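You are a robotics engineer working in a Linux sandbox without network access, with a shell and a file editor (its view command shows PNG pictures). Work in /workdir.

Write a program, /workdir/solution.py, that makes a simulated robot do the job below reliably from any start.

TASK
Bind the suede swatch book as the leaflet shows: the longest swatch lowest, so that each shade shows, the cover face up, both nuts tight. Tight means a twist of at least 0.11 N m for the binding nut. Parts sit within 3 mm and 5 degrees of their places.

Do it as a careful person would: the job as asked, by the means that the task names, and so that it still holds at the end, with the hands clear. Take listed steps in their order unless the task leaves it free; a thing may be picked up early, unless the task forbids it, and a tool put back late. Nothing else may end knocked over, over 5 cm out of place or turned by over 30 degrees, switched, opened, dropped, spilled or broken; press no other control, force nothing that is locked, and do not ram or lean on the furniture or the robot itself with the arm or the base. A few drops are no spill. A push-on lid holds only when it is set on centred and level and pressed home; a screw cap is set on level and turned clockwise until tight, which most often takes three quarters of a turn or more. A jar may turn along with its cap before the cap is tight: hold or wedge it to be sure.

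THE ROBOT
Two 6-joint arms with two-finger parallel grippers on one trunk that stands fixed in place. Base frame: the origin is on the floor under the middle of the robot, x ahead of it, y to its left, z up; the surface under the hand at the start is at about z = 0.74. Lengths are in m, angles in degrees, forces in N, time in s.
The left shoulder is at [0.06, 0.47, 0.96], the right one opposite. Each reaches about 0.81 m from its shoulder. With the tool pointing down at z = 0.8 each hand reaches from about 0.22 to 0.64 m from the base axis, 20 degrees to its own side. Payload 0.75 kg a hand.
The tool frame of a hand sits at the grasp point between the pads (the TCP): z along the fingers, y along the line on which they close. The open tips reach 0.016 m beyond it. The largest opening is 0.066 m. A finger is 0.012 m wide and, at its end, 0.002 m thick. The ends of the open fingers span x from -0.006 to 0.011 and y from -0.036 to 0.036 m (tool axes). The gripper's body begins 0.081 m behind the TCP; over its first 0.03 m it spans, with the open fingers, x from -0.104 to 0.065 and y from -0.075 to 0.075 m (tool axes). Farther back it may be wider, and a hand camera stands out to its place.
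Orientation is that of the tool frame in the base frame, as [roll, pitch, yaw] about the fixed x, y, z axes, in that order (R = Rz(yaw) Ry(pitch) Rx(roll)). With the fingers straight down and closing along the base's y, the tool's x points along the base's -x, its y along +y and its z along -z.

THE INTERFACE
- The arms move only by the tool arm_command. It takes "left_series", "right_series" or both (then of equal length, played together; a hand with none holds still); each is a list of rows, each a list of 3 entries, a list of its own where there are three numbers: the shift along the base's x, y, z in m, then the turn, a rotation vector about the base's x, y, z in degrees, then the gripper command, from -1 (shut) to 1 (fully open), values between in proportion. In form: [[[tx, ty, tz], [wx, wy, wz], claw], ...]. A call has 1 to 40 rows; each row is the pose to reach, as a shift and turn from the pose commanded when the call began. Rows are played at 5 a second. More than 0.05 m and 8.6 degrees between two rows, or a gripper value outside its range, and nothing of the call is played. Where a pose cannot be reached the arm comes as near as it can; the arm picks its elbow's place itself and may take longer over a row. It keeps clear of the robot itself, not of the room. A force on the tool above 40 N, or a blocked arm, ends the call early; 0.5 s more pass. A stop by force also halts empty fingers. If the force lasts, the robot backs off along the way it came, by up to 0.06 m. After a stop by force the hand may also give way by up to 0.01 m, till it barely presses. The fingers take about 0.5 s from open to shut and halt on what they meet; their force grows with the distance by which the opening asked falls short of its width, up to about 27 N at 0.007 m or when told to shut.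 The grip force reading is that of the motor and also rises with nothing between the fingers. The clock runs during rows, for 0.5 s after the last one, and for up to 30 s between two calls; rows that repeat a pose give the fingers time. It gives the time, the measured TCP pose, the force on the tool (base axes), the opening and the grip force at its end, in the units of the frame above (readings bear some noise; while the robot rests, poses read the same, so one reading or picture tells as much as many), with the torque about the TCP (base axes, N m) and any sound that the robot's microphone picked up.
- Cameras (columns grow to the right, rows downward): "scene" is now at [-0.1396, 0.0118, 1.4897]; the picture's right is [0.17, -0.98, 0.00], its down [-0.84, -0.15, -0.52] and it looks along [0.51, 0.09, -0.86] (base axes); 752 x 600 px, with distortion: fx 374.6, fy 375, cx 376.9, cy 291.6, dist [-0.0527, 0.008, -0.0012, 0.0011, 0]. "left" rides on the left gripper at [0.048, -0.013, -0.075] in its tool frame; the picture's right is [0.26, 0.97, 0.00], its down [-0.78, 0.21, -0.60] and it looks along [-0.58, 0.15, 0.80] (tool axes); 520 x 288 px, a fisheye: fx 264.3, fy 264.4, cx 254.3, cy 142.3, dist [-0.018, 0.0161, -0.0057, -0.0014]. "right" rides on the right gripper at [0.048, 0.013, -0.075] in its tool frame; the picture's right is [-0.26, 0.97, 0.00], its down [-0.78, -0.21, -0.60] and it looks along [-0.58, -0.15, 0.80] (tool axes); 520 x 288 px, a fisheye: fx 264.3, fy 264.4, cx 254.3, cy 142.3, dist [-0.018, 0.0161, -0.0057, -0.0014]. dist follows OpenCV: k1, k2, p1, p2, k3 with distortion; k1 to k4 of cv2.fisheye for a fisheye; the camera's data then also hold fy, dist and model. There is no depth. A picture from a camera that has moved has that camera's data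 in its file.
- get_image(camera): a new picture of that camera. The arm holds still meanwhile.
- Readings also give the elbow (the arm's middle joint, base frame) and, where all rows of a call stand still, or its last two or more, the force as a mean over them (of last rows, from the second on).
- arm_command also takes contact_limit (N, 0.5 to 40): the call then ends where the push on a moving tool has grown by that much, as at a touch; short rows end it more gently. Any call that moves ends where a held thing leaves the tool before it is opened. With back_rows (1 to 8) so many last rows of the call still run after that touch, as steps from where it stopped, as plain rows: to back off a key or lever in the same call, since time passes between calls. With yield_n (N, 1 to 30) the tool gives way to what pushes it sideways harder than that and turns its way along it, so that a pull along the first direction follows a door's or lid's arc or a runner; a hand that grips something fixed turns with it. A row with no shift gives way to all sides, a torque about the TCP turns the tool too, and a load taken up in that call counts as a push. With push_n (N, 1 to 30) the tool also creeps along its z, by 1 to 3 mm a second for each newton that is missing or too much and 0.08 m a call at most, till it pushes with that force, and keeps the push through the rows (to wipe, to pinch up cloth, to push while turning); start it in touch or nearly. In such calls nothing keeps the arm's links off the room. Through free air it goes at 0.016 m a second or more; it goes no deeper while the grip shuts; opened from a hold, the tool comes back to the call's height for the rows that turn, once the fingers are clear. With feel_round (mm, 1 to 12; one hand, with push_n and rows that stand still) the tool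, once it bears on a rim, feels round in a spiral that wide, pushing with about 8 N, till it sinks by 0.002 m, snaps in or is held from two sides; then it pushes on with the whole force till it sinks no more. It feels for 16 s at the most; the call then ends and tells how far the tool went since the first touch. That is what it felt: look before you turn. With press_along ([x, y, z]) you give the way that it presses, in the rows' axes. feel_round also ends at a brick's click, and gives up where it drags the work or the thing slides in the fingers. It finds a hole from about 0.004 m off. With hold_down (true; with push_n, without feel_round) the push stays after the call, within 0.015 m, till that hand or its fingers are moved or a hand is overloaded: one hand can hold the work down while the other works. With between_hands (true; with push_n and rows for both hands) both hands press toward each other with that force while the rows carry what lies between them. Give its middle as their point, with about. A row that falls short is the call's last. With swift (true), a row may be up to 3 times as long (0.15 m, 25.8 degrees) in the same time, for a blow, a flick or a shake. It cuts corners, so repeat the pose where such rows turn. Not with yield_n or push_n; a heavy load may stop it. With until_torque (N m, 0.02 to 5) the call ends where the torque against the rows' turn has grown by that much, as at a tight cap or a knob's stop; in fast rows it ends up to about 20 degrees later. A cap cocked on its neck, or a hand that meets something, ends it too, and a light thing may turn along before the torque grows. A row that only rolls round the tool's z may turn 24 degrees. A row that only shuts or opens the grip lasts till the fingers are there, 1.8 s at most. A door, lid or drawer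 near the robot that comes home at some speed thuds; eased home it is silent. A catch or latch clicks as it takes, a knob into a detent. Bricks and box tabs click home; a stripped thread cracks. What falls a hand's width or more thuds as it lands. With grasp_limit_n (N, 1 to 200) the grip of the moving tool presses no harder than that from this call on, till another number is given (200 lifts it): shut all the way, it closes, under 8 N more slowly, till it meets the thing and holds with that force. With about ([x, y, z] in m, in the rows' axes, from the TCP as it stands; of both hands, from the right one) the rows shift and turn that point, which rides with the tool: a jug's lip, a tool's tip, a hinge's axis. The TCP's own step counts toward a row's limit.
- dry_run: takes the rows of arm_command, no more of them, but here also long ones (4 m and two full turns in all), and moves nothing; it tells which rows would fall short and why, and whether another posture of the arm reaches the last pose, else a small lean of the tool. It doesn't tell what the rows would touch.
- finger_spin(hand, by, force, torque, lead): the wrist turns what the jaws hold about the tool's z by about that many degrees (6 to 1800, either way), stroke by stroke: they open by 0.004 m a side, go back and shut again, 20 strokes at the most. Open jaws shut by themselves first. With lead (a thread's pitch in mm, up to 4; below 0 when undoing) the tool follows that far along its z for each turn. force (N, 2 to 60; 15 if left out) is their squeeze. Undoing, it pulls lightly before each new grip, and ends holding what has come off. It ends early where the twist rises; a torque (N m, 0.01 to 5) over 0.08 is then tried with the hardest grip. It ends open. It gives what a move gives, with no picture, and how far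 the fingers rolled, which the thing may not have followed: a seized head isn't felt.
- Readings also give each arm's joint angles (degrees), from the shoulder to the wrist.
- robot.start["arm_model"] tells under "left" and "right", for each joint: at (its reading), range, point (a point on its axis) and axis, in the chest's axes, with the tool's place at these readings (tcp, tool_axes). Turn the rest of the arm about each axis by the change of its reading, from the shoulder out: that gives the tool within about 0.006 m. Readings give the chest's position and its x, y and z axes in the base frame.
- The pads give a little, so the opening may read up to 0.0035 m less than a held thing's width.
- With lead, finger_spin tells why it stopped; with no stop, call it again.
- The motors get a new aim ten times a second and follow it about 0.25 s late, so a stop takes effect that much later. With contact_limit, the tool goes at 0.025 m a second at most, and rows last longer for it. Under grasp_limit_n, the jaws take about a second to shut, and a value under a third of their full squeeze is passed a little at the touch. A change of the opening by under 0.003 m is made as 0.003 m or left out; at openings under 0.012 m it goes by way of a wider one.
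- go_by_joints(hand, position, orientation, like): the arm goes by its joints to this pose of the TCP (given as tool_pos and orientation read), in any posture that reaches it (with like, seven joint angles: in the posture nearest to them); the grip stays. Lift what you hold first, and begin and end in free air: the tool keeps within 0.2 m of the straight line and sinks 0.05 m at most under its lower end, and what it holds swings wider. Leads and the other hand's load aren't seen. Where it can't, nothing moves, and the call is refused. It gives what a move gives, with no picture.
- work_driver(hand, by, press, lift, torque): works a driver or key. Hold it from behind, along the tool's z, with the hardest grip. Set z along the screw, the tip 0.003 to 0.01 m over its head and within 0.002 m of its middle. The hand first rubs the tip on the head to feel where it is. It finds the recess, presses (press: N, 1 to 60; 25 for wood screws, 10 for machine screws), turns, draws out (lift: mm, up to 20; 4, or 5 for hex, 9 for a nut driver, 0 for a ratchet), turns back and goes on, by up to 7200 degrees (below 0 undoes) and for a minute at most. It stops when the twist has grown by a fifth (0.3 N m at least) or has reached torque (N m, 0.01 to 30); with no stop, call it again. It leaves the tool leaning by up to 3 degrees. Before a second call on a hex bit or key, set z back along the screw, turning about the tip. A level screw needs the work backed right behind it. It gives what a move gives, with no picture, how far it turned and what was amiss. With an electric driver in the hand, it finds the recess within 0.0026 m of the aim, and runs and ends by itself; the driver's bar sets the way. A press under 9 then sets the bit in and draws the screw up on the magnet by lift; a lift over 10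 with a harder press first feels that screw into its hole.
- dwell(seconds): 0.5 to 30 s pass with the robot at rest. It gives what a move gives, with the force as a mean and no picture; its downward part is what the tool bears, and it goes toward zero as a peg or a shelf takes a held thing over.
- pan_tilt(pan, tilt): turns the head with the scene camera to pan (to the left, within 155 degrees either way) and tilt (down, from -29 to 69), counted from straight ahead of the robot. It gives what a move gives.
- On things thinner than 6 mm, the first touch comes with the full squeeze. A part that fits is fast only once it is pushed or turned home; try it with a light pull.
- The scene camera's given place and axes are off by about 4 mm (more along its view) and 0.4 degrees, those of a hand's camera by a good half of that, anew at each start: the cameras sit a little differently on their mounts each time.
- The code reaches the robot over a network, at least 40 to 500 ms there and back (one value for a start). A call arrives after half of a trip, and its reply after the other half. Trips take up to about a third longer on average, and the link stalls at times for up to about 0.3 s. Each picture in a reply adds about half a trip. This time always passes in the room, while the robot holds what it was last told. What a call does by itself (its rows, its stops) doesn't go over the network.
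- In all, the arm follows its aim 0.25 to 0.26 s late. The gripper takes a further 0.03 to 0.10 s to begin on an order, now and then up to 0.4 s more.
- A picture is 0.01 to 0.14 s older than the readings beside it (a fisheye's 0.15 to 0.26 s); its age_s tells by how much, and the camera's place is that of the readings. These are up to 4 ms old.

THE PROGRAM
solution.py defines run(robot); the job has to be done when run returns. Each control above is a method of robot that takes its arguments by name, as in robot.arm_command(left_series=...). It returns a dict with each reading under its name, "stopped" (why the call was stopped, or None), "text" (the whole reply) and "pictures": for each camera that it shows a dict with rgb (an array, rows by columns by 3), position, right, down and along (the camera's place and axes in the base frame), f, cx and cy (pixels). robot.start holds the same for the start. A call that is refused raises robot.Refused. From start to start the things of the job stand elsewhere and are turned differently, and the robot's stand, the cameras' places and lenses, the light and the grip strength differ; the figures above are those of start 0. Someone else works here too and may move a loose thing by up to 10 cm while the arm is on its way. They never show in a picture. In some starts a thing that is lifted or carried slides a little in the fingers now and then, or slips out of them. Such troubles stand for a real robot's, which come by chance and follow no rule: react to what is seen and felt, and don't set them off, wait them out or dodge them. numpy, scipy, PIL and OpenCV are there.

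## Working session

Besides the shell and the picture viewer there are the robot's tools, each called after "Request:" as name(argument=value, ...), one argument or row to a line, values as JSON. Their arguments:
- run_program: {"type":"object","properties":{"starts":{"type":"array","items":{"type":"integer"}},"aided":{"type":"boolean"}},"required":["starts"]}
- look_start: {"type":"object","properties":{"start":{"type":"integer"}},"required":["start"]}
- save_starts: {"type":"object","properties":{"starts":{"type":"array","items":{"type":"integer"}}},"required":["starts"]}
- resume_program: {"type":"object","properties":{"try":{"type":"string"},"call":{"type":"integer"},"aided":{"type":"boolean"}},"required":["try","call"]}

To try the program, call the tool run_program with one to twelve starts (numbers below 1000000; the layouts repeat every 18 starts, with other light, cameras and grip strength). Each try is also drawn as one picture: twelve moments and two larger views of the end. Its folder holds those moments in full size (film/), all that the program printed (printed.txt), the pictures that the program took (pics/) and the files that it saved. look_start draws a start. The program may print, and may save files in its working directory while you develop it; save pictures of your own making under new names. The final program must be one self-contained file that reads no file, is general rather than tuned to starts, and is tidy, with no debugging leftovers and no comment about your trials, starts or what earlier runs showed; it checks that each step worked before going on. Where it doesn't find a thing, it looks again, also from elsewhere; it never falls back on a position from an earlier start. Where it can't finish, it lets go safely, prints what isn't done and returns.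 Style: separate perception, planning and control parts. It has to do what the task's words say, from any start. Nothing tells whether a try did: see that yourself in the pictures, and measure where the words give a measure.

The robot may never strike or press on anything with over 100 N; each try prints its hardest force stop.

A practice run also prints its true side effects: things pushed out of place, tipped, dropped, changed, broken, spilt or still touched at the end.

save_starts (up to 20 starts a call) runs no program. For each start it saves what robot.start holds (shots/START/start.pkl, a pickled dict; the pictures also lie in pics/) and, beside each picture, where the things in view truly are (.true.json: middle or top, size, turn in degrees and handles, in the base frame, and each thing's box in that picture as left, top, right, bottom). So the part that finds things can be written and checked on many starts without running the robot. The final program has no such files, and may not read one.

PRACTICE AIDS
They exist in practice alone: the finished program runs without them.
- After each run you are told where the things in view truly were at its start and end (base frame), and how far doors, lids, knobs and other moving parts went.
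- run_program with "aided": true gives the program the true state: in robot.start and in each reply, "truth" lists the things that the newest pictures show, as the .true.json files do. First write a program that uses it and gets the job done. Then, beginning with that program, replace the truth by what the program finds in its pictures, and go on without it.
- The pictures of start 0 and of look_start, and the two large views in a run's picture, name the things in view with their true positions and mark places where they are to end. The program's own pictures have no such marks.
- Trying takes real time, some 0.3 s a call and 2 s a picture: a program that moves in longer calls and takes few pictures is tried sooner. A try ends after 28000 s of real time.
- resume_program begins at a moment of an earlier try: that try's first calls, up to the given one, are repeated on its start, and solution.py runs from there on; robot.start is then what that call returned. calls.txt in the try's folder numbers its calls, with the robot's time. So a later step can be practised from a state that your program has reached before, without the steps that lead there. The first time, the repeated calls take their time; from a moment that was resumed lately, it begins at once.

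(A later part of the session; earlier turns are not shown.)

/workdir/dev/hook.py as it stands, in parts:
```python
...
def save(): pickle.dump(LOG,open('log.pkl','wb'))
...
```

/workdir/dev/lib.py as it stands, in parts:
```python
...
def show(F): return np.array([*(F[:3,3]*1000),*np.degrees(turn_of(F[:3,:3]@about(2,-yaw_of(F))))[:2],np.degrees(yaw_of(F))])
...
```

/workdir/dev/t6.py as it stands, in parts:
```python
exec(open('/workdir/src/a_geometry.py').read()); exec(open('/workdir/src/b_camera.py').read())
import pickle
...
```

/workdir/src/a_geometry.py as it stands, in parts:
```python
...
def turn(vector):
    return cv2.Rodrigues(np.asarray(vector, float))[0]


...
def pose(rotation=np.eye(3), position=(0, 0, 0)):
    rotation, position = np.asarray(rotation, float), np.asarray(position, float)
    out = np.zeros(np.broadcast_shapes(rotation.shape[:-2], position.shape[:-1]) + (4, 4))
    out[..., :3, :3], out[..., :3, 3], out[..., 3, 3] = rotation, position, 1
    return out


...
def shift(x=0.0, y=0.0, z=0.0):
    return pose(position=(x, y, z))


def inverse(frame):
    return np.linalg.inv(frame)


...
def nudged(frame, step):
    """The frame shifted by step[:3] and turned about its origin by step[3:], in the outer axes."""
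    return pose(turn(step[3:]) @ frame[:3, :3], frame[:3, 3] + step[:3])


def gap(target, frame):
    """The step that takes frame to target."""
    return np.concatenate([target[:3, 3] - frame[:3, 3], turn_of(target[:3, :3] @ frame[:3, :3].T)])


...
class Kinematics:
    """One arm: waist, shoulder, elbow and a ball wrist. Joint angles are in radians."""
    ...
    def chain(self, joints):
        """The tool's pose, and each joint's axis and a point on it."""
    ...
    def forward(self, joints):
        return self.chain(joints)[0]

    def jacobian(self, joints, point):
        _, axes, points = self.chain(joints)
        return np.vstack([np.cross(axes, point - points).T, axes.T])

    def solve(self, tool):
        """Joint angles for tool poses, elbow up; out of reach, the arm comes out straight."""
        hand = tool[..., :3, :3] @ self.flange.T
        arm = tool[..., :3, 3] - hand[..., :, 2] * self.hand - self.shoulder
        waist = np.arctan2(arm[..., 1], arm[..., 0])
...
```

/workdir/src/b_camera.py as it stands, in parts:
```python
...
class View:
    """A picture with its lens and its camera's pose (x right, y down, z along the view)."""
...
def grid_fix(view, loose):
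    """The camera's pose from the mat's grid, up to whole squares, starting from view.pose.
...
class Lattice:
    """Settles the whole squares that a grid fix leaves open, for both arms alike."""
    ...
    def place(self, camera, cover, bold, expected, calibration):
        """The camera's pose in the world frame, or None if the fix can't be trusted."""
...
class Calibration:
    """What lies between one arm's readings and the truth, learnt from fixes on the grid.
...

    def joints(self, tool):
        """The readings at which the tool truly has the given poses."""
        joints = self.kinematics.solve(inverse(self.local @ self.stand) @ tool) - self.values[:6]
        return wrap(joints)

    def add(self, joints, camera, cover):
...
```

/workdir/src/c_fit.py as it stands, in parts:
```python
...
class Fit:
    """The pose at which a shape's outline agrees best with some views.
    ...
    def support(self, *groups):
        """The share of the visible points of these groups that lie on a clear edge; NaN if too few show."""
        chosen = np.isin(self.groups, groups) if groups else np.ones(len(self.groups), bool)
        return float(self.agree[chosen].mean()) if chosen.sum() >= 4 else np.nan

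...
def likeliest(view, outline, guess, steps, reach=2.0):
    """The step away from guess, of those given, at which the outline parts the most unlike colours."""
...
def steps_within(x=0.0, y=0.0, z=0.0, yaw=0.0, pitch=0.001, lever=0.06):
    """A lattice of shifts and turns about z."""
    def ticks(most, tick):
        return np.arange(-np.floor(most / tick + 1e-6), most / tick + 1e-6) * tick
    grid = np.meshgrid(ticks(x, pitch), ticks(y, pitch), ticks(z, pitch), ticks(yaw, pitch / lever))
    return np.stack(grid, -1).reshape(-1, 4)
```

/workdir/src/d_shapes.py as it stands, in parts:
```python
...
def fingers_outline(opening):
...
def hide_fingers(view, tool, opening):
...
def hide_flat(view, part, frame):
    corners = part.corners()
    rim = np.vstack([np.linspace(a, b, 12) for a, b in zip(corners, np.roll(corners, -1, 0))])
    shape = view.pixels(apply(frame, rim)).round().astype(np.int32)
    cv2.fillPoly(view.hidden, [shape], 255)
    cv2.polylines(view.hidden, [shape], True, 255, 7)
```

```bash
cd /workdir && cat src/k_arm.py dev/hook.py dev/mk.sh dev/lib.py dev/vw.py
```

```text
# ======================================================================================
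# Control: one arm
# ======================================================================================

class Arm:
    """Moves one arm in the world frame, allowing for the sag and the friction of its joints."""

    OPENING = 0.066

    def __init__(self, robot, side, lattice):
        self.robot, self.side, self.lattice = robot, side, lattice
        start = robot.start
        self.kin = Kinematics(start['arm_model'][side], np.array(start['chest position']))
        self._read(start)
        self.calibration = Calibration(self.kin, inverse(self.kin.forward(self.joints)) @ self._picture().pose)
        self.bias = np.zeros(6)
        self.aim = self.joints + self._lag(self.joints, 0)
        self.claw = 1.0
        self.held = None

    # ---- state

    def _read(self, reply):
        self.reply = reply
        joints = np.radians(reply[self.side + '_joint angles'])[Kinematics.JOINTS]
        read = pose(Rotation.from_euler('xyz', reply[self.side + '_orientation'], degrees=True).as_matrix(),
                    reply[self.side + '_tool_pos'])
        self.joints = self._refined(joints, read, np.eye(4))
        self.width = reply[self.side + '_grip_width']
        self.force = np.array(reply[self.side + '_wrist_force'])

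    def _refined(self, joints, read, mount):
        model = self.kin.forward(joints) @ mount
        weighted = self.kin.jacobian(joints, model[:3, 3]).T * np.repeat([50.0, 1.0], 3)
        normal = weighted @ self.kin.jacobian(joints, model[:3, 3]) + 0.5 * np.eye(6)
        return joints + np.linalg.solve(normal, weighted @ gap(read, model))

    @property
    def tool(self):
        return self.calibration.tool(self.joints)

    def _lag(self, joints, heading):
        """How far the aim has to lie beyond joints that move the given ways (-1, 0 or 1)."""
        reach = np.linalg.norm(self.kin.forward(joints)[:2, 3] - self.kin.shoulder[:2])
        sag = np.array([0, -0.4 - 1.55 * reach, -0.42, 0, -0.1, 0])
        play = np.array([0.22, 1.55 * reach, 0.3, 0.16, 0.17, 0.3])
        return np.radians(sag + play * heading) + self.bias

    def reaches(self, tool, margin=np.radians(2)):
        joints = self.calibration.joints(tool)
        return np.minimum(self.kin.margin(joints), self.kin.margin(joints + self.calibration.values[:6])) > margin

    # ---- commands

    def _play(self, aims, **options):
        """Plays joint aims as rows of the tool; says why the arm stopped early, or None."""
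        before, aimed = self.joints, self.aim
        for first in range(0, len(aims), 40):
            origin = self.kin.forward(self.aim)
            steps = [gap(self.kin.forward(aim), origin) for aim in aims[first:first + 40]]
            rows = [[step[:3].tolist(), np.degrees(step[3:]).tolist(), self.claw] for step in steps]
            self._read(self.robot.arm_command(**{self.side + '_series': rows}, **options))
            self.aim = aims[first:first + 40][-1]
            if self.reply['stopped']:
                self.aim = self.joints + self._lag(self.joints, 0)
                return self.reply['stopped']
        heading = np.sign(self.aim - (aims[-4] if len(aims) > 3 else aimed))
        slid = (self.joints - before) * heading > np.radians(0.15)
        surprise = self.aim - self.joints - self._lag(self.joints, heading)
        self.bias += np.where(slid, 0.5 * np.clip(surprise, -0.01, 0.01), 0)
        return None

    def follow(self, path, **options):
        """Takes the joints through the readings in path, one a row; a NaN leaves a joint's aim alone."""
        aims, aim, last = [], self.aim, self.joints
        for joints in path:
            idle = np.isnan(joints)
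            joints = np.where(idle, last, joints)
            aim = np.where(idle | (joints == last), aim, joints + self._lag(joints, np.sign(joints - last)))
            aims.append(aim)
            last = joints
        return self._play(aims + aims[-1:], **options)

    def _spaced(self, at, step, angle):
        """Joints at(s) for s up to 1, close enough for rows of the given length and turn."""
        tools = [self.kin.forward(at(s)) for s in np.linspace(0, 1, 13)]
        moves = np.array([gap(b, a) for a, b in zip(tools, tools[1:])])
        count = 12 * max(np.linalg.norm(moves[:, :3], axis=1).max() / step,
                         np.linalg.norm(moves[:, 3:], axis=1).max() / np.radians(angle))
        count = int(np.ceil(max(count, 1)))
        return [at((i + 1) / count) for i in range(count)]

    def line(self, target, step=0.012, **options):
        """Moves the tool along a straight line."""
        start = self.tool
        way = gap(target, start)
        return self.follow(self._spaced(lambda s: self.calibration.joints(nudged(start, way * s)), step, 3), **options)

    def swing(self, target, step=0.03):
        """Moves to a far pose by the joints, keeping the tool's height between that of both ends."""
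        first, last = self.joints, self.calibration.joints(target)
        low, high = self.tool[2, 3], target[2, 3]

        def at(s):
            tool = self.calibration.tool(first + (last - first) * s)
            rise = max(0.0, low + (high - low) * s - tool[2, 3])
            return self.calibration.joints(shift(z=rise) @ tool)
        return self.follow(self._spaced(at, step, 6))

    def settle(self, target, within=0.001, tries=4):
        """Repeats short moves until the tool rests at the target."""
        for _ in range(tries):
            miss = gap(target, self.tool)
            if np.linalg.norm(miss[:3]) < within and np.linalg.norm(miss[3:]) < np.radians(1.2):
                return True
            goal = self.calibration.joints(target)
            lever = np.linalg.norm(self.kin.jacobian(goal, target[:3, 3]) * [[1], [1], [1], [.03], [.03], [.03]], axis=0)
            idle = np.abs(goal - self.joints) * lever < within / 3
            self.follow([np.where(idle, np.nan, self.joints + (goal - self.joints) * s) for s in (0.4, 0.75, 1)])
        return False

    def jaws(self, width, force=None):
        self.claw = float(np.clip(2 * width / self.OPENING - 1, -1, 1))
        options = {} if force is None else {'grasp_limit_n': force}
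        self._play([self.aim] * 2, **options)

    def _picture(self):
        return View(self.robot.get_image(camera=self.side)['pictures'][self.side])

    def look(self, fix=True):
        """A picture from the hand, placed in the world frame; a fix on the grid improves the calibration."""
        view = self._picture()
        self.joints = self._refined(self.joints, view.pose, self.calibration.read_mount)
        view.pose = self.calibration.camera(self.joints)
        hide_fingers(view, self.tool, self.width)
        if self.held:
            hide_flat(view, self.held[0], self.tool @ self.held[1])
        if fix:
            found = grid_fix(view, loose=len(self.calibration.fixes) < 3)
            camera = found and self.lattice.place(*found, view.pose, self.calibration)
            if camera is not None:
                self.calibration.add(self.joints, camera, found[1])
                view.pose, view.fixed = self.calibration.camera(self.joints), True
        return view

    def measure_mount(self, views):
        """Finds where the camera sits on the hand from the outline of the open fingers."""
        calibration, outline = self.calibration, fingers_outline(self.width)
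        views = [copy.copy(view) for view in views]
        for view in views:
            view.pose, view.hidden = calibration.read_mount, 0 * view.hidden
        guess = likeliest(views[-1], lambda eye: outline, np.eye(4), steps_within(0.009, 0.006, 0.0105, pitch=0.0015), 3)
        fit = Fit(views, lambda eye: outline, guess, [0.005] * 3 + [0.002] * 3)
        if min(fit.support(0), fit.support(2)) < 0.5:
            return False
        calibration.mean[6:9] = gap(inverse(fit.frame) @ calibration.read_mount, calibration.read_mount)[:3]
        calibration.spread[6:9] = 0.0004
        return True

import pickle
LOG=[]
_look=Arm.look
def look(self,*a,**k):
    v=_look(self,*a,**k); LOG.append(('view',self.side,{x:y for x,y in v.__dict__.items() if x!='smooth'},self.tool,self.width,self.reply['time'])); return v
Arm.look=look
def save(): pickle.dump(LOG,open('log.pkl','wb'))
def hand(x,y,z,yaw,lean=0):
    "yaw: direction of the camera side; lean: away from the camera"
    return pose(about(2,np.radians(yaw))@about(1,np.radians(-lean))@np.diag([1.,-1,-1]),(x,y,z))
np.set_printoptions(precision=2,suppress=True,linewidth=220,sign=' ',floatmode='fixed')
def show(F): return np.array([*(F[:3,3]*1000),*np.degrees(turn_of(F[:3,:3]@about(2,-yaw_of(F))))[:2],np.degrees(yaw_of(F))])
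def sg(g): return np.array([*(g[:3]*1000),*np.degrees(g[3:])])
def tframe(t,part):
    yaw=np.radians(t['yaw']); return flat_pose(*t['centre'][:2],part.rest+part.thick,yaw)@shift(-(part.head+part.tail)/2)
def truth(robot):
    T={}
    for t in robot.start['truth']: T.setdefault(t['name'],[]).append(t)
    return T
def grasp_(part,gx,flip,lean,depth=0.002):
    return pose(about(2,flip*np.pi)@about(1,-np.radians(lean))@np.diag([1.,-1,-1]),(gx,0,-part.thick-depth))@shift(-.0047,0,-.0165)
LEVEL=(0.01,0.01,0.0003,0.003,0.003,0.1)
def unmask(v,a):
    v.hidden=0*v.hidden; return v
#!/bin/sh
cd /workdir; cat src/[a-y]_*.py dev/hook.py $1 > solution.py
import glob,pickle,sys,json
for f in sorted(glob.glob('/workdir/src/[a-y]_*.py')): exec(compile(open(f).read(),f,'exec'))
np.set_printoptions(precision=2,suppress=True,linewidth=220,sign=' ',floatmode='fixed')
rp=lambda r,s: pose(Rotation.from_euler('xyz',r[s+'_orientation'],degrees=True).as_matrix(),r[s+'_tool_pos'])
def mkview(d):
    v=View.__new__(View); v.__dict__.update(d); v.smooth=cv2.GaussianBlur(v.rgb.astype(np.float32),(0,0),0.6); return v
def views(path):
    return [(mkview(e[2]),)+tuple(e[3:])+(e[1],) for e in pickle.load(open(path,'rb')) if e[0]=='view']
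def sheet(ims,cols,path='/tmp/a.png',labels=None):
    ims=[np.ascontiguousarray(i[:,:,::-1]) for i in ims]
    for k,i in enumerate(ims): cv2.putText(i,str(labels[k] if labels is not None else k),(4,14),0,0.5,(0,255,255),1)
    ims+=[ims[0]*0]*(-len(ims)%cols)
    cv2.imwrite(path,np.vstack([np.hstack(ims[i:i+cols]) for i in range(0,len(ims),cols)]))
def ortho(v,frame,half,res=0.0001):
    "resample the picture on the xy plane of frame"
    xs=np.arange(-half[0],half[0],res); ys=np.arange(half[1],-half[1],-res)
    X,Y=np.meshgrid(xs,ys); px=v.pixels(apply(frame,np.stack([X,Y,0*X],-1).reshape(-1,3))).reshape(X.shape+(2,)).astype(np.float32)
    return cv2.remap(v.rgb,px,None,cv2.INTER_CUBIC)
def crop(v,u,vv,h=30,z=7):
    return cv2.resize(cv2.getRectSubPix(v.rgb,(2*h,2*h),(float(u),float(vv))),None,fx=z,fy=z,interpolation=cv2.INTER_CUBIC)
def draw(v,outline,frame,z=2,im=None,col=(0,255,255),box=None):
    box=box or (0,0,v.rgb.shape[1],v.rgb.shape[0])
    if im is None: im=cv2.resize(v.rgb[box[1]:box[3],box[0]:box[2]],None,fx=z,fy=z,interpolation=cv2.INTER_CUBIC)
    for q in v.pixels(apply(frame,outline(apply(inverse(frame),v.pose[:3,3]))[:,:3])): cv2.circle(im,(int((q[0]-box[0]+.5)*z),int((q[1]-box[1]+.5)*z)),0 if z<3 else 1,col,-1)
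    return im
def show(F): return np.array([*(F[:3,3]*1000),*np.degrees(turn_of(F[:3,:3]@about(2,-yaw_of(F))))[:2],np.degrees(yaw_of(F))])
def tframe(t,part):
    yaw=np.radians(t['yaw']); return flat_pose(*t['centre'][:2],part.rest+part.thick,yaw)@shift(-(part.head+part.tail)/2)
def plot(panels,w=1400,h=110,path='/tmp/a.png'):
    "panels: list of (label,[series...]); all series of a panel share a scale"
    out=[]
    for label,ss in panels:
        im=np.full((h,w,3),255,np.uint8); lo=min(np.nanmin(s) for s in ss); hi=max(np.nanmax(s) for s in ss)+1e-9
        for s,c in zip(ss,((0,0,0),(0,0,255),(255,0,0),(0,150,0))):
            p=np.stack([np.linspace(5,w-5,len(s)),h-5-(np.asarray(s)-lo)/(hi-lo)*(h-10)],1).astype(np.int32); cv2.polylines(im,[p],False,c,1,cv2.LINE_AA)
        cv2.putText(im,'%s [%.2f %.2f]'%(label,lo,hi),(4,12),0,0.45,(0,90,0),1); im[-1]=160; out.append(im)
    cv2.imwrite(path,np.vstack(out))
from lib import *
# vw.py run cols idx...
d=sorted(glob.glob('/workdir/runs/%s*/log.pkl'%sys.argv[1]))[-1]; V=views(d); idx=[int(x) for x in sys.argv[3:]]; print(d,len(V))
sheet([V[i][0].rgb for i in idx],int(sys.argv[2]),labels=[i%len(V) for i in idx])
```

```bash
cd /workdir && cat dev/x4.py dev/x5.py dev/t21.py dev/t22.py dev/x3.py; cat shots/0/pics/000_scene.true.json | head -c 3000
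```

```text
def run(robot):
    lat=Lattice(); L,R=Arm(robot,'left',lat),Arm(robot,'right',lat); T=truth(robot)
    try:
        L.swing(hand(.25,.5,1.05,180)); a=R
        vs=[]
        for P in (hand(.36,.0,.88,180),hand(.40,.0,.86,90,25),hand(.40,-.02,.86,-90,-10),hand(.36,-.02,.86,180,-15),hand(.38,.09,.84,90,30)):
            a.swing(P); vs.append(a.look()); print(vs[-1].fixed,end=' ')
            if len(vs)==3: print(a.measure_mount(vs),a.calibration.mean[6:9]*1000,a.calibration.values[6:9]*1000)
        g=likeliest(vs[-1],board_outline,shift(z=-.005)@tframe(T['back board'][0],BOARD),steps_within(.012,.012,0,.09))
        book=Fit(vs[-1:],board_outline,g,LEVEL).frame; print('book',show(book))
        part=LEAVES[0]; G=grasp_(part,0.0,1,25); F=tframe(T[part.name][0],part)
        a.swing(shift(z=.07)@F@G); v=a.look()
        F=Fit([v],part.outline,likeliest(v,part.outline,F,steps_within(.012,.012,0,.09)),LEVEL).frame; print(show(F))
        a.jaws(.06); a.line(shift(z=.015)@F@G); a.settle(shift(z=.012)@F@G); v=a.look(); F=Fit([v],part.outline,F,LEVEL).frame; print(show(F),v.fixed)
        a.line(F@G,step=.0015); print('at grasp',sg(gap(F@G,a.tool))); a.settle(F@G); print('at grasp',sg(gap(F@G,a.tool)))
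        a.look(); a.jaws(0,10); pass
        def inhand():
            v=a.look(); h=v.hidden; v.hidden=0*h
            f=Fit([v],part.outline,a.tool@a.held[1],(.004,.002,.004,.05,.1,.05)); a.held=(part,inverse(a.tool)@f.frame)
            print('held',v.fixed,show(G@a.held[1]),'world',show(f.frame),np.array([f.support(k) for k in range(6)]),a.width); return v
        a.held=(part,inverse(a.tool)@F); inhand()
        a.line(shift(z=.01)@a.tool,step=.004); inhand()
        a.line(shift(z=.04)@a.tool); inhand()
        over=lambda h: book@shift(z=POST_TOP-MAT_Z+part.thick+h)@inverse(a.held[1])
        a.jaws(0,18); inhand()
        def rel(): return show(inverse(book@shift(z=POST_TOP-MAT_Z+part.thick))@a.tool@a.held[1])
        def board():
            nonlocal book
            a.line(book@shift(y=-.055)@inverse(book)@over(.02)); v=a.look()
            f=Fit([v],board_outline,book,LEVEL,(8,6,4,3,2,2)); print('  board',v.fixed,show(inverse(book)@f.frame),np.array([f.support(k) for k in (0,1,2,10,11,20,21)]))
            book=f.frame@shift(z=MAT_Z-f.frame[2,3]); book=flat_pose(*book[:3,3],yaw_of(book))
        a.swing(over(.02)); board()
        fix=np.zeros(3)
        for dx,dy in ((0,0),(0,0),(0,0),(0,.001),(.001,0),(0,-.0015),(-.0015,0),(0,.002),(.002,0),(0,.003),(0,0)):
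            D=lambda: shift(*fix)@book@shift(dx,dy)@inverse(book)
            a.line(D()@over(.022)); 
            v=a.look(); h=v.hidden; v.hidden=0*h
            f=Fit([v],part.outline,a.tool@a.held[1],(.004,.002,.004,.05,.1,.05)); a.held=(part,inverse(a.tool)@f.frame)
            a.line(D()@over(.003),step=.0015); v=a.look(); r0=rel()
            a.line(D()@over(-.007),step=.0015); r1=rel(); F1=a.force.copy(); v=a.look(); v.hidden=0*v.hidden
            f=Fit([v],part.outline,a.tool@a.held[1],(.004,.002,.004,.05,.1,.05))
            print((dx,dy),'before',r0,'after',r1,'slip',show(inverse(a.tool@a.held[1])@f.frame),F1)
            a.line(shift(z=.015)@a.tool,step=.003)
            if dx or dy: board()
    finally: save()
def run(robot):
    lat=Lattice(); L,R=Arm(robot,'left',lat),Arm(robot,'right',lat); T=truth(robot)
    try:
        R.swing(hand(.25,-.4,1.05,180)); a=L
        vs=[]
        for P in (hand(.36,.17,.88,180),hand(.40,.16,.86,-90,25),hand(.40,.18,.86,90,-10),hand(.36,.15,.86,180,-15),hand(.38,.09,.84,-90,30)):
            a.swing(P); vs.append(a.look())
            if len(vs)==3: print(a.measure_mount(vs),a.calibration.mean[6:9]*1000)
        g=likeliest(vs[-1],board_outline,shift(z=-.005)@tframe(T['back board'][0],BOARD),steps_within(.012,.012,0,.09))
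        book=Fit(vs[-1:],board_outline,g,LEVEL).frame; book=flat_pose(*book[:2,3],MAT_Z,yaw_of(book)); print('book',show(book))
        N=shift(.29,.12,MAT_Z); G=hand(0,0,.0183,180); XY=(.01,.01,1e-4,1e-4,1e-4,1e-4)
        a.swing(shift(z=.05)@N@G); a.jaws(.04); a.line(shift(z=.025)@N@G); v=a.look()
        N=Fit([v],nut_outline,likeliest(v,nut_outline,N,steps_within(.012,.012)),XY).frame; print(show(N))
        a.line(N@G,step=.0015); a.settle(N@G); v=a.look(); f=Fit([v],nut_outline,N,XY); N=f.frame; print(show(N),f.support(0),f.support(1),f.support(1),sg(gap(N@G,a.tool)))
        a.jaws(0,15); held=inverse(a.tool)@N
        def inhand():
            nonlocal held
            v=a.look(); f=Fit([v],nut_outline,a.tool@held,(.003,.003,.0003,.01,.01,1e-4)); held=inverse(a.tool)@f.frame
            print('held',held[:3,3]*1000,'rel post',(f.frame[:3,3]-post)*1000,f.support(0),f.support(1),a.width,a.force)
        post=apply(book,[HOLE_X[0],0,POST_TOP-MAT_Z])
        inhand(); a.line(shift(z=.07)@a.tool); inhand()
        over=lambda h: shift(*post)@shift(z=h)@pose(G[:3,:3])@shift(*-held[:3,3])
        def rel(): return (apply(a.tool,held[:3,3])-post)*1000
        fix=np.zeros(3)
        for k in range(8):
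            a.line(shift(*fix)@over(.022)); a.line(shift(*fix)@over(.003),step=.0015); r0=rel()
            if np.hypot(*r0[:2])>.9: fix[:2]-=.0005*r0[:2]; print('again',r0); continue
            a.line(shift(*fix)@over(-.005),step=.0015); r1=rel(); a.line(shift(*fix)@over(-.010),step=.0015); print(r0,r1,rel(),a.force)
            if rel()[2]<-1.5: break
        inhand()
        for i in range(3):
            r=robot.finger_spin(hand='left',by=180,force=12,torque=.15,lead=1.0); print(r['text'][r['text'].find('head pan'):][:900]); a._read(r); inhand(); print(np.degrees(a.joints),r['time'])
    finally: save()
from lib import *
S=pickle.load(open('/workdir/shots/3/start.pkl','rb')); K={s:Kinematics(S['arm_model'][s],np.array(S['chest position'])) for s in ('left','right')}
D=[(f,)+e for f in sorted(glob.glob('/workdir/runs/018*/lags.pkl')) for e in pickle.load(open(f,'rb'))]
def lever(k,q):
    T,ax,pt=k.chain(q); return -k.jacobian(q,0.5*(T[:3,3]+pt[3]))[2]
for j in range(6):
    for sel in [None]+sorted(set((d[0],d[1]) for d in D)):
        E=[d for d in D if sel is None or (d[0],d[1])==sel]
        t=np.array([lever(K[d[1]],d[3])[j] for d in E]); h=np.array([d[4][j] for d in E]); y=np.degrees([d[2][j]-d[3][j] for d in E])
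        A=np.c_[np.ones(len(t)),t,h,h*abs(t)] if sel is None else np.c_[np.ones(len(t)),h]
        c=np.linalg.lstsq(A,y,rcond=None)[0]
        if sel is None: print('\nq%d'%j,c,'res %.2f'%np.std(y-A@c),'lever',t.min().round(2),t.max().round(2),end=' | '); c0=c
        else:
            y=y-np.c_[np.ones(len(t)),t,h,h*abs(t)]@c0; print(np.linalg.lstsq(A,y,rcond=None)[0],end=' ')
from lib import *
ims=[]
for n in (2,5,8,11,13,16):
    S=pickle.load(open(f'/workdir/shots/{n}/start.pkl','rb')); v=View(S['pictures']['scene'])
    ims.append(ortho(v,flat_pose(.55,.14,.7595,-np.pi/2),(.52,.33),.002))
sheet(ims,3,labels=(2,5,8,11,13,16))
for n in range(18):
    T=json.load(open(f'/workdir/shots/{n}/pics/000_scene.true.json'))['things']
    g=lambda s:[t for t in T if t['name']==s]
    L=g('swatch book leaflet')[0]; f=lambda t:'(%.2f %.2f %d)'%(*t['centre'][:2],t['yaw'])
    print(n,'leaf',f(L),'board',*map(f,g('back board')),'plate',*map(f,g('binding plate')),'nuts',*['(%.2f %.2f)'%tuple(t['centre'][:2]) for t in g('binding nut')],'blue',*map(f,g('blue swatch')),'beige',*map(f,g('beige swatch')))
def run(robot):
    lat=Lattice(); out=[]; rng=np.random.default_rng(int(robot.start['left_tool_pos'][0]*1e4))
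    A=[Arm(robot,s,lat) for s in ('left','right')]
    for a,s in zip(A,(1,-1)):
        P=hand(.28,s*.42,1.03,180)
        r=robot.go_by_joints(hand=a.side,position=P[:3,3].tolist(),orientation=[180,0,180]); a._read(r); a.aim=a.kin.solve(P); print(np.degrees(a.aim-a.joints),r['time'],r['stopped'])
    for a,s in zip(A,(1,-1)):
        for k in range(9):
            while True:
                P=pose(turn(np.r_[rng.uniform(-.5,.5,2),0])@hand(0,0,0,rng.uniform(0,360))[:3,:3],(rng.uniform(.28,.46),s*rng.uniform(-.08,.33),.87))
                q=a.kin.solve(P)
                if a.kin.margin(q)>np.radians(14) and abs(q[3])<1 and a.kin.chain(q)[2][3][0]<.45: break
            a._play(a._spaced(lambda t,f=a.aim:f+(q-f)*t,.04,7))
            for i in range(6):
                h=rng.choice([-1,1],6) if i%2==0 else -h
                a._play([a.aim+(q+h*np.radians([1,2,1.5,1,1,1])-a.aim)*(n+1)/3 for n in range(3)] if 0 else [q+h*np.radians([1,2,1.5,1.2,1.2,1.2])*t for t in (0,.3,.55,.8,1,1)])
                out.append((a.side,a.aim.copy(),a.joints.copy(),h))
        a.swing(hand(.28,s*.42,1.03,180))
    pickle.dump(out,open('lags.pkl','wb'))
{"time_s": 0.0, "things": [{"name": "back board", "centre": [0.397, 0.086, 0.763], "size": [0.18, 0.045, 0.046], "yaw": 144.0, "tilt": 0, "foot_top_z": [0.74, 0.786], "box": [347, 232, 412, 288]}, {"name": "brown swatch", "centre": [0.466, -0.147, 0.758], "size": [0.176, 0.045, 0.004], "yaw": -93.0, "tilt": 0, "foot_top_z": [0.756, 0.759], "box": [442, 234, 515, 261]}, {"name": "red swatch", "centre": [0.405, 0.328, 0.758], "size": [0.164, 0.045, 0.004], "yaw": -84.0, "tilt": 0, "foot_top_z": [0.756, 0.759], "box": [251, 232, 320, 250]}, {"name": "orange swatch", "centre": [0.316, -0.14, 0.758], "size": [0.152, 0.045, 0.004], "yaw": -93.0,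 "tilt": 0, "foot_top_z": [0.756, 0.759], "box": [439, 284, 507, 314]}, {"name": "beige swatch", "centre": [0.554, 0.343, 0.758], "size": [0.14, 0.045, 0.004], "yaw": -84.0, "tilt": 0, "foot_top_z": [0.756, 0.759], "box": [269, 190, 323, 206]}, {"name": "green swatch", "centre": [0.33, 0.32, 0.758], "size": [0.128, 0.045, 0.004], "yaw": -84.0, "tilt": 0, "foot_top_z": [0.756, 0.759], "box": [251, 257, 308, 275]}, {"name": "blue swatch", "centre": [0.541, -0.15, 0.758], "size": [0.116, 0.045, 0.004], "yaw": -93.0, "tilt": 0, "foot_top_z": [0.756, 0.759], "box": [457, 214, 503, 236]}, {"name": "grey swatch", "centre": [0.48, 0.335, 0.758], "size": [0.104, 0.045, 0.004], "yaw": -84.0, "tilt": 0, "foot_top_z": [0.756, 0.759], "box": [270, 211, 312, 227]}, {"name": "front cover", "centre": [0.391, -0.143, 0.758], "size": [0.092, 0.045, 0.004], "yaw": -93.0, "tilt": 0, "foot_top_z": [0.756, 0.759], "box": [456, 261, 496, 283]}, {"name": "binding plate", "centre": [0.524, 0.06, 0.757], "size": [0.068, 0.02, 0.004], "yaw": -91.0, "tilt": 0, "foot_top_z": [0.755, 0.759], "box": [385, 214, 412, 224]}, {"name": "binding nut", "centre": [0.348, 0.222, 0.746], "size": [0.02, 0.02, 0.012], "yaw": 4.0, "tilt": 0, "foot_top_z": [0.74, 0.752], "box": [318, 265, 326, 273]}, {"name": "binding nut", "centre": [0.576, 0.032, 0.746], "size": [0.02, 0.02, 0.012], "yaw": 52.0, "tilt": 0, "foot_top_z": [0.74, 0.752], "box": [407, 205, 415, 213]}, {"name": "swatch rack", "centre": [0.429, -0.145, 0.748], "size": [0.09, 0.28, 0.016], "yaw": -93.0, "tilt": 0, "foot_top_z": [0.74, 0.756], "box": [451, 219, 496, 317]}, {"name": "plate rest", "centre": [0.524, 0.06, 0.747], "size": [0.17, 0.04, 0.015], "yaw": -91.0, "tilt": 0, "foot_top_z": [0.74, 0.755], "box": [365, 213, 432, 234]}, {"name": "swatch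 rack", "centre": [0.442, 0.332, 0.748], "size": [0.09, 0.28, 0.016], "yaw": -84.0, "tilt": 0, "foot_top_z": [0.74, 0.756], "box": [261, 190, 313, 281]}, {"name": "swatch book leaflet", "centre": [0.679, 0.07, 0.885], "size": [0.42, 0.136, 0.29], "yaw": -90.0, "tilt": 0, "foot_top_z": [0.74, 1.03], "box": [321, 73, 507, 208]}]}
```

View /workdir/start0/pics/000_scene.png

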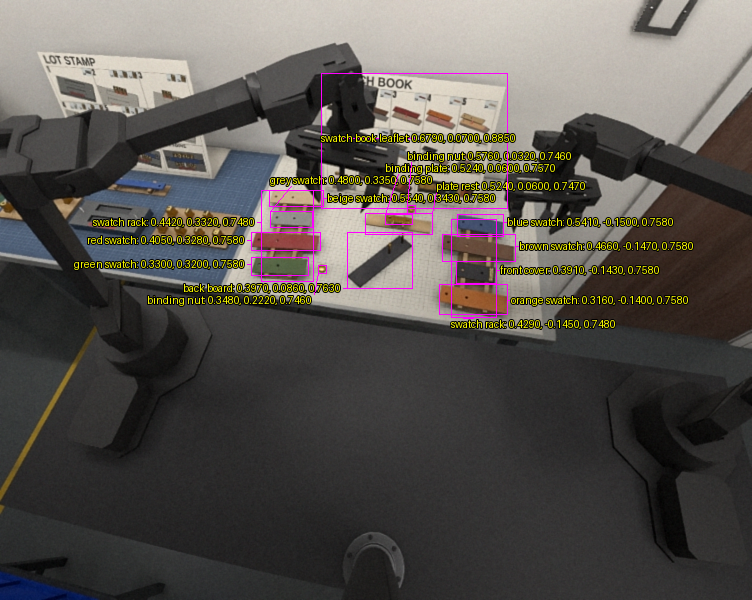

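```bash
cd /workdir/dev && python - <<'E'
from lib import *
for n in range(18):
    T=json.load(open(f'/workdir/shots/{n}/pics/000_scene.true.json'))['things']
    g=lambda s:[t for t in T if t['name']==s]
    f=lambda t:'(%.2f %.2f %d)'%(*t['centre'][:2],t['yaw'])
    print(n,'leaf',*map(f,g('swatch book leaflet')),'board',*map(f,g('back board')),'plate',*map(f,g('binding plate')),'nuts',*['(%.2f %.2f)'%tuple(t['centre'][:2]) for t in g('binding nut')],'racks',*map(f,g('swatch rack')))
E
ls /workdir/runs /workdir/runs/004_start1 /workdir/runs/004_start1/pics | head -80
```

```text
0 leaf (0.68 0.07 -90) board (0.40 0.09 144) plate (0.52 0.06 -91) nuts (0.35 0.22) (0.58 0.03) racks (0.43 -0.14 -93) (0.44 0.33 -84)
1 leaf (0.67 0.04 -93) board (0.45 0.06 76) plate (0.53 0.02 -88) nuts (0.30 -0.07) (0.33 0.05) racks (0.43 -0.19 -89) (0.42 0.26 -95)
2 leaf (0.66 0.17 -90) board (0.35 0.11 -102) plate (0.53 0.15 -89) nuts (0.44 0.13) (0.61 -0.15) racks (0.43 -0.10 -89) (0.42 0.35 -71)
3 leaf (0.67 0.06 -91) board (0.38 0.05 -90) plate (0.52 0.09 -103) nuts (0.40 0.40) (0.29 0.12) racks (0.44 -0.13 -85) (0.43 0.29 -92)
4 leaf (0.63 0.08 -89) board (0.32 0.15 100) plate (0.51 0.06 -84) nuts (0.41 0.12) (0.41 0.17) racks (0.39 -0.12 -95) (0.39 0.34 -92)
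5 leaf board (0.35 0.08 -57) plate (0.54 0.07 -85) nuts (0.34 0.20) (0.48 0.03) racks (0.41 -0.13 -88) (0.41 0.36 -119)
6 leaf (0.68 0.02 -90) board (0.41 0.06 -128) plate (0.53 0.03 -91) nuts (0.65 0.28) (0.48 0.18) racks (0.42 -0.20 -91) (0.45 0.28 -86)
7 leaf (0.68 0.12 -90) board (0.42 0.11 -50) plate (0.53 0.12 -90) nuts (0.58 0.15) (0.31 0.19) racks (0.41 -0.14 -90) (0.44 0.37 -93)
8 leaf (0.67 0.11 -90) board (0.38 0.06 -159) plate (0.52 0.10 -95) nuts (0.48 0.23) (0.57 0.15) racks (0.44 -0.13 -82) (0.43 0.36 -70)
9 leaf (0.68 0.08 -91) board (0.37 0.17 -88) plate (0.49 0.05 -96) nuts (0.56 0.10) (0.28 0.11) racks (0.43 -0.15 -108) (0.45 0.36 -92)
10 leaf (0.67 0.13 -90) board (0.40 0.12 -86) plate (0.47 0.14 -97) nuts (0.65 -0.17) (0.30 0.16) racks (0.43 -0.10 -88) (0.44 0.39 -69)
11 leaf (0.67 0.07 -91) board (0.37 0.15 55) plate (0.53 0.21 -90) nuts (0.37 0.02) (0.51 0.09) racks (0.43 -0.11 -87) (0.44 0.38 -83)
12 leaf (0.67 0.12 -93) board (0.43 0.16 83) plate (0.53 0.15 -99) nuts (0.42 0.00) (0.61 -0.17) racks (0.42 0.40 -100) (0.43 -0.14 -85)
13 leaf (0.73 0.17 -90) board (0.44 0.21 -84) plate (0.60 0.17 -93) nuts (0.37 0.20) (0.51 0.22) racks (0.48 0.42 -73) (0.47 -0.02 -89)
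14 leaf (0.67 0.10 -89) board (0.37 0.12 132) plate (0.54 0.10 -90) nuts (0.44 0.23) (0.47 0.05) racks (0.44 -0.13 -85) (0.41 0.34 -85)
15 leaf (0.67 0.12 -91) board (0.38 0.11 -2) plate (0.54 0.09 -98) nuts (0.62 0.42) (0.61 -0.19) racks (0.43 -0.11 -103) (0.43 0.38 -75)
16 leaf (0.67 0.20 -88) board (0.38 0.26 97) plate (0.47 0.26 -75) nuts (0.44 0.12) (0.30 0.28) racks (0.43 0.00 -93) (0.43 0.49 -93)
17 leaf (0.68 0.12 -90) board (0.43 0.12 75) plate (0.56 0.10 -90) nuts (0.33 0.19) (0.30 0.06) racks (0.44 -0.15 -99) (0.43 0.36 -92)
/workdir/runs:
002_start1
003_start0
004_start1
004_start3
004_start7
005_start3
005_start7
006_start3
007_start3
008_start3
009_start3
010_start3
011_start3
012_start3
013_start3
014_start3
015_start3
016_start3
017_start3
018_start3
018_start9

/workdir/runs/004_start1:
calls.txt
film
film.png
log.pkl
pics
printed.txt
solution.py

/workdir/runs/004_start1/pics:
000_left.json
000_left.png
000_right.json
000_right.png
000_scene.json
000_scene.png
005_scene.json
005_scene.png
008_left.json
008_left.png
011_left.json
011_left.png
013_left.json
013_left.png
015_left.json
015_left.png
018_left.json
018_left.png
020_left.json
020_left.png
023_left.json
023_left.png
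025_left.json
025_left.png
028_left.json
028_left.png
030_left.json
030_left.png
033_left.json
033_left.png
035_left.json
035_left.png
038_left.json
038_left.png
040_left.json
040_left.png
043_left.json
043_left.png
045_left.json
045_left.png
048_left.json
048_left.png
050_left.json
050_left.png
053_left.json
053_left.png
055_left.json
```

```bash
cd /workdir && cp src/k_arm.py dev/k_arm_v1.py && cat > src/k_arm.py <<'E'


# ======================================================================================
# Control: one arm
# ======================================================================================

class Arm:
    """Moves one arm in the world frame, allowing for the sag and the friction of its joints."""

    OPENING = 0.066
    FINE = [1, 3, 4, 5]      # shoulder and wrist: the joints that make short moves well

    def __init__(self, robot, side, lattice):
        self.robot, self.side, self.lattice = robot, side, lattice
        start = robot.start
        self.kin = Kinematics(start['arm_model'][side], np.array(start['chest position']))
        self._read(start)
        self.calibration = Calibration(self.kin, inverse(self.kin.forward(self.joints)) @ self._picture().pose)
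        self.extra_sag, self.extra_play = np.zeros(6), np.zeros(6)
        self.aim = self.joints + self._lag(self.joints, 0)
        self.aim_known = False
        self.claw = 1.0
        self.held = None

    # ---- state

    def _read(self, reply):
        self.reply = reply
        joints = np.radians(reply[self.side + '_joint angles'])[Kinematics.JOINTS]
        read = pose(Rotation.from_euler('xyz', reply[self.side + '_orientation'], degrees=True).as_matrix(),
                    reply[self.side + '_tool_pos'])
        self.joints = self._refined(joints, read, np.eye(4))
        self.width = reply[self.side + '_grip_width']
        self.force = np.array(reply[self.side + '_wrist_force'])
        self.torque = np.array(reply[self.side + '_wrist_torque'])

    def _refined(self, joints, read, mount):
        model = self.kin.forward(joints) @ mount
        weighted = self.kin.jacobian(joints, model[:3, 3]).T * np.repeat([50.0, 1.0], 3)
        normal = weighted @ self.kin.jacobian(joints, model[:3, 3]) + 0.5 * np.eye(6)
        return joints + np.linalg.solve(normal, weighted @ gap(read, model))

    @property
    def tool(self):
        return self.calibration.tool(self.joints)

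    def _lag(self, joints, heading):
        """How far the aim has to lie beyond joints that move the given ways (-1, 0 or 1)."""
        tool, _, points = self.kin.chain(joints)
        lever = -self.kin.jacobian(joints, (tool[:3, 3] + points[3]) / 2)[2]
        sag = np.array([0.02, 0.31, -0.46, 0, -0.04, 0]) - np.array([0, 3.17, 0, 5.25, 3.46, 0]) * lever
        play = np.array([0.33, 0.11, 0.36, 0.11, 0.03, 0.26]) + np.array([0, 1.25, 0, 1.34, 1.28, 0]) * np.abs(lever)
        return np.radians(sag + play * heading) + self.extra_sag + self.extra_play * heading

    # ---- commands

    def _play(self, aims, **options):
        """Plays joint aims as rows of the tool; says why the arm stopped early, or None."""
        for first in range(0, len(aims), 40):
            origin = self.kin.forward(self.aim)
            steps = [gap(self.kin.forward(aim), origin) for aim in aims[first:first + 40]]
            rows = [[step[:3].tolist(), np.degrees(step[3:]).tolist(), self.claw] for step in steps]
            self._read(self.robot.arm_command(**{self.side + '_series': rows}, **options))
            self.aim = aims[first:first + 40][-1]
            if self.reply['stopped']:
                self.aim, self.aim_known = self.joints + self._lag(self.joints, 0), False
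                return self.reply['stopped']
        return None

    def jump(self, joints):
        """Goes through free air by an absolute command, after which the aim is known exactly."""
        aim = joints + self._lag(joints, 0)
        tool = self.kin.forward(aim)
        self._read(self.robot.go_by_joints(
            hand=self.side, position=tool[:3, 3].tolist(), like=np.insert(np.degrees(aim), 2, 0).tolist(),
            orientation=Rotation.from_matrix(tool[:3, :3]).as_euler('xyz', degrees=True).tolist()))
        self.aim_known = not self.reply['stopped']
        self.aim = aim if self.aim_known else self.joints + self._lag(self.joints, 0)

    def follow(self, path, learn=False, **options):
        """Takes the joints through the readings in path, one a row."""
        before, aims, last = self.joints, [], self.joints
        for joints in path:
            heading = np.clip((joints - last) / np.radians(0.03), -1, 1)
            aims.append(joints + self._lag(joints, heading))
            last = joints
        stopped = self._play(aims + aims[-1:], **options)
        if learn and not stopped:
            slid = (np.abs(heading) == 1) & ((self.joints - before) * heading > np.radians(0.1))
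            surprise = slid * np.clip(path[-1] - self.joints, -0.006, 0.006)
            self.extra_sag += 0.15 * surprise
            self.extra_play += 0.15 * surprise * heading
        return stopped

    def _spaced(self, at, step, angle):
        """Joints at(s) for s up to 1, close enough for rows of the given length and turn."""
        tools = [self.kin.forward(at(s)) for s in np.linspace(0, 1, 13)]
        moves = np.array([gap(b, a) for a, b in zip(tools, tools[1:])])
        count = 12 * max(np.linalg.norm(moves[:, :3], axis=1).max() / step,
                         np.linalg.norm(moves[:, 3:], axis=1).max() / np.radians(angle))
        count = int(np.ceil(max(count, 2)))
        return [at((i + 1) / count) for i in range(count)]

    def line(self, target, step=0.012, **options):
        """Moves the tool along a straight line."""
        start = self.tool
        way = gap(target, start)
        return self.follow(self._spaced(lambda s: self.calibration.joints(nudged(start, way * s)), step, 3), **options)

    def swing(self, target, step=0.03):
        """Moves to a far pose by the joints, keeping the tool's height between that of both ends."""
        first, last = self.joints, self.calibration.joints(target)
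        low, high = self.tool[2, 3], target[2, 3]

        def at(s):
            tool = self.calibration.tool(first + (last - first) * s)
            rise = max(0.0, low + (high - low) * s - tool[2, 3])
            return self.calibration.joints(shift(z=rise) @ tool)
        return self.follow(self._spaced(at, step, 6))

    def glide(self, target, point, step=0.0015, learn=True):
        """Brings point, a frame that rides on the tool, to the target's place and yaw; its tilt is left free."""
        joints, calibration = self.joints.copy(), self.calibration
        start = self.tool @ point
        way = gap(target, start)
        count = max(3, int(np.ceil(np.linalg.norm(way[:3]) / step)))
        path = []
        for row in range(1, count + 1):
            goal = nudged(start, way * row / count)
            for _ in range(2):
                slopes = calibration.jacobian(joints, point)[np.ix_([0, 1, 2, 5], self.FINE)]
                joints[self.FINE] += np.linalg.solve(slopes, gap(goal, calibration.tool(joints) @ point)[[0, 1, 2, 5]])
            path.append(joints.copy())
        return self.follow(path, learn)

    def jaws(self, width, force=None):
        self.claw = float(np.clip(2 * width / self.OPENING - 1, -1, 1))
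        options = {} if force is None else {'grasp_limit_n': force}
        self._play([self.aim] * 2, **options)

    def relax(self):
        """Takes the load off the joints, so that the hand stays put when it lets go."""
        self._play([self.joints + self._lag(self.joints, 0)] * 2)

    # ---- sight

    def _picture(self):
        return View(self.robot.get_image(camera=self.side)['pictures'][self.side])

    def look(self):
        """A picture from the hand, placed in the world frame; a fix on the grid improves the calibration."""
        view = self._picture()
        self.joints = self._refined(self.joints, view.pose, self.calibration.read_mount)
        view.pose = self.calibration.camera(self.joints)
        hide_fingers(view, self.tool, self.width)
        if self.held:
            hide_flat(view, self.held[0], self.tool @ self.held[1])
        found = grid_fix(view, loose=len(self.calibration.fixes) < 3)
        camera = found and self.lattice.place(*found, view.pose, self.calibration)
        if camera is not None:
            self.calibration.add(self.joints, camera, found[1])
            view.pose, view.fixed = self.calibration.camera(self.joints), True
        return view

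    def measure_mount(self, views):
        """Finds where the camera sits on the hand from the outline of the open fingers."""
        calibration, outline = self.calibration, fingers_outline(self.width)
        views = [copy.copy(view) for view in views]
        for view in views:
            view.pose, view.hidden = calibration.read_mount, 0 * view.hidden
        guess = likeliest(views[-1], lambda eye: outline, np.eye(4), steps_within(0.009, 0.006, 0.0105, pitch=0.0015), 3)
        fit = Fit(views, lambda eye: outline, guess, [0.005] * 3 + [0.002] * 3)
        if min(fit.support(0), fit.support(2)) < 0.5:
            return False
        calibration.mean[6:9] = gap(inverse(fit.frame) @ calibration.read_mount, calibration.read_mount)[:3]
        calibration.spread[6:9] = 0.0004
        return True
E
python - <<'E'
s=open('/workdir/src/b_camera.py').read()
s=s.replace('''    def joints(self, tool):
        """The readings''','''    def jacobian(self, joints, point):
        """How a frame that rides on the tool moves in the world frame with each joint."""
        true = joints + self.values[:6]
        slopes = self.kinematics.jacobian(true, (self.kinematics.forward(true) @ point)[:3, 3])
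        return np.kron(np.eye(2), (self.local @ self.stand)[:3, :3]) @ slopes

    def joints(self, tool):
        """The readings''')
open('/workdir/src/b_camera.py','w').write(s)
E
cat > dev/x6.py <<'E'
def run(robot):
    lat=Lattice(); L,R=Arm(robot,'left',lat),Arm(robot,'right',lat)
    out={'truth':robot.start['truth']}
    try:
        for a,s in ((L,1),(R,-1)): a.jump(a.kin.solve(hand(.24,s*.47,1.05,180)))
        robot.pan_tilt(pan=10,tilt=52); r=robot.get_image(camera='scene'); out['scene']=r['pictures']['scene']; out['truth2']=r.get('truth')
        for a,s,y in ((L,1,.17),(R,-1,-.02)):
            vs=[]
            for P in (hand(.36,y,.88,180),hand(.40,y,.86,-90*s,25),hand(.40,y,.86,90*s,-10),hand(.36,y,.86,180,-15)):
                a.swing(P); vs.append(a.look())
                if len(vs)==3: ok=a.measure_mount(vs)
            print(a.side,[int(v.fixed) for v in vs],ok,a.calibration.mean[6:9]*1000,np.degrees(a.calibration.values[:6]),show(a.calibration.stand)[[0,1,2,5]])
            a.swing(hand(.30,y,1.0,180,-10)); a.look()
            a.swing(hand(.24,s*.47,1.05,180))
    finally: save(); pickle.dump(out,open('survey.pkl','wb'))
E
dev/mk.sh dev/x6.py
```

```text
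(no output)
```

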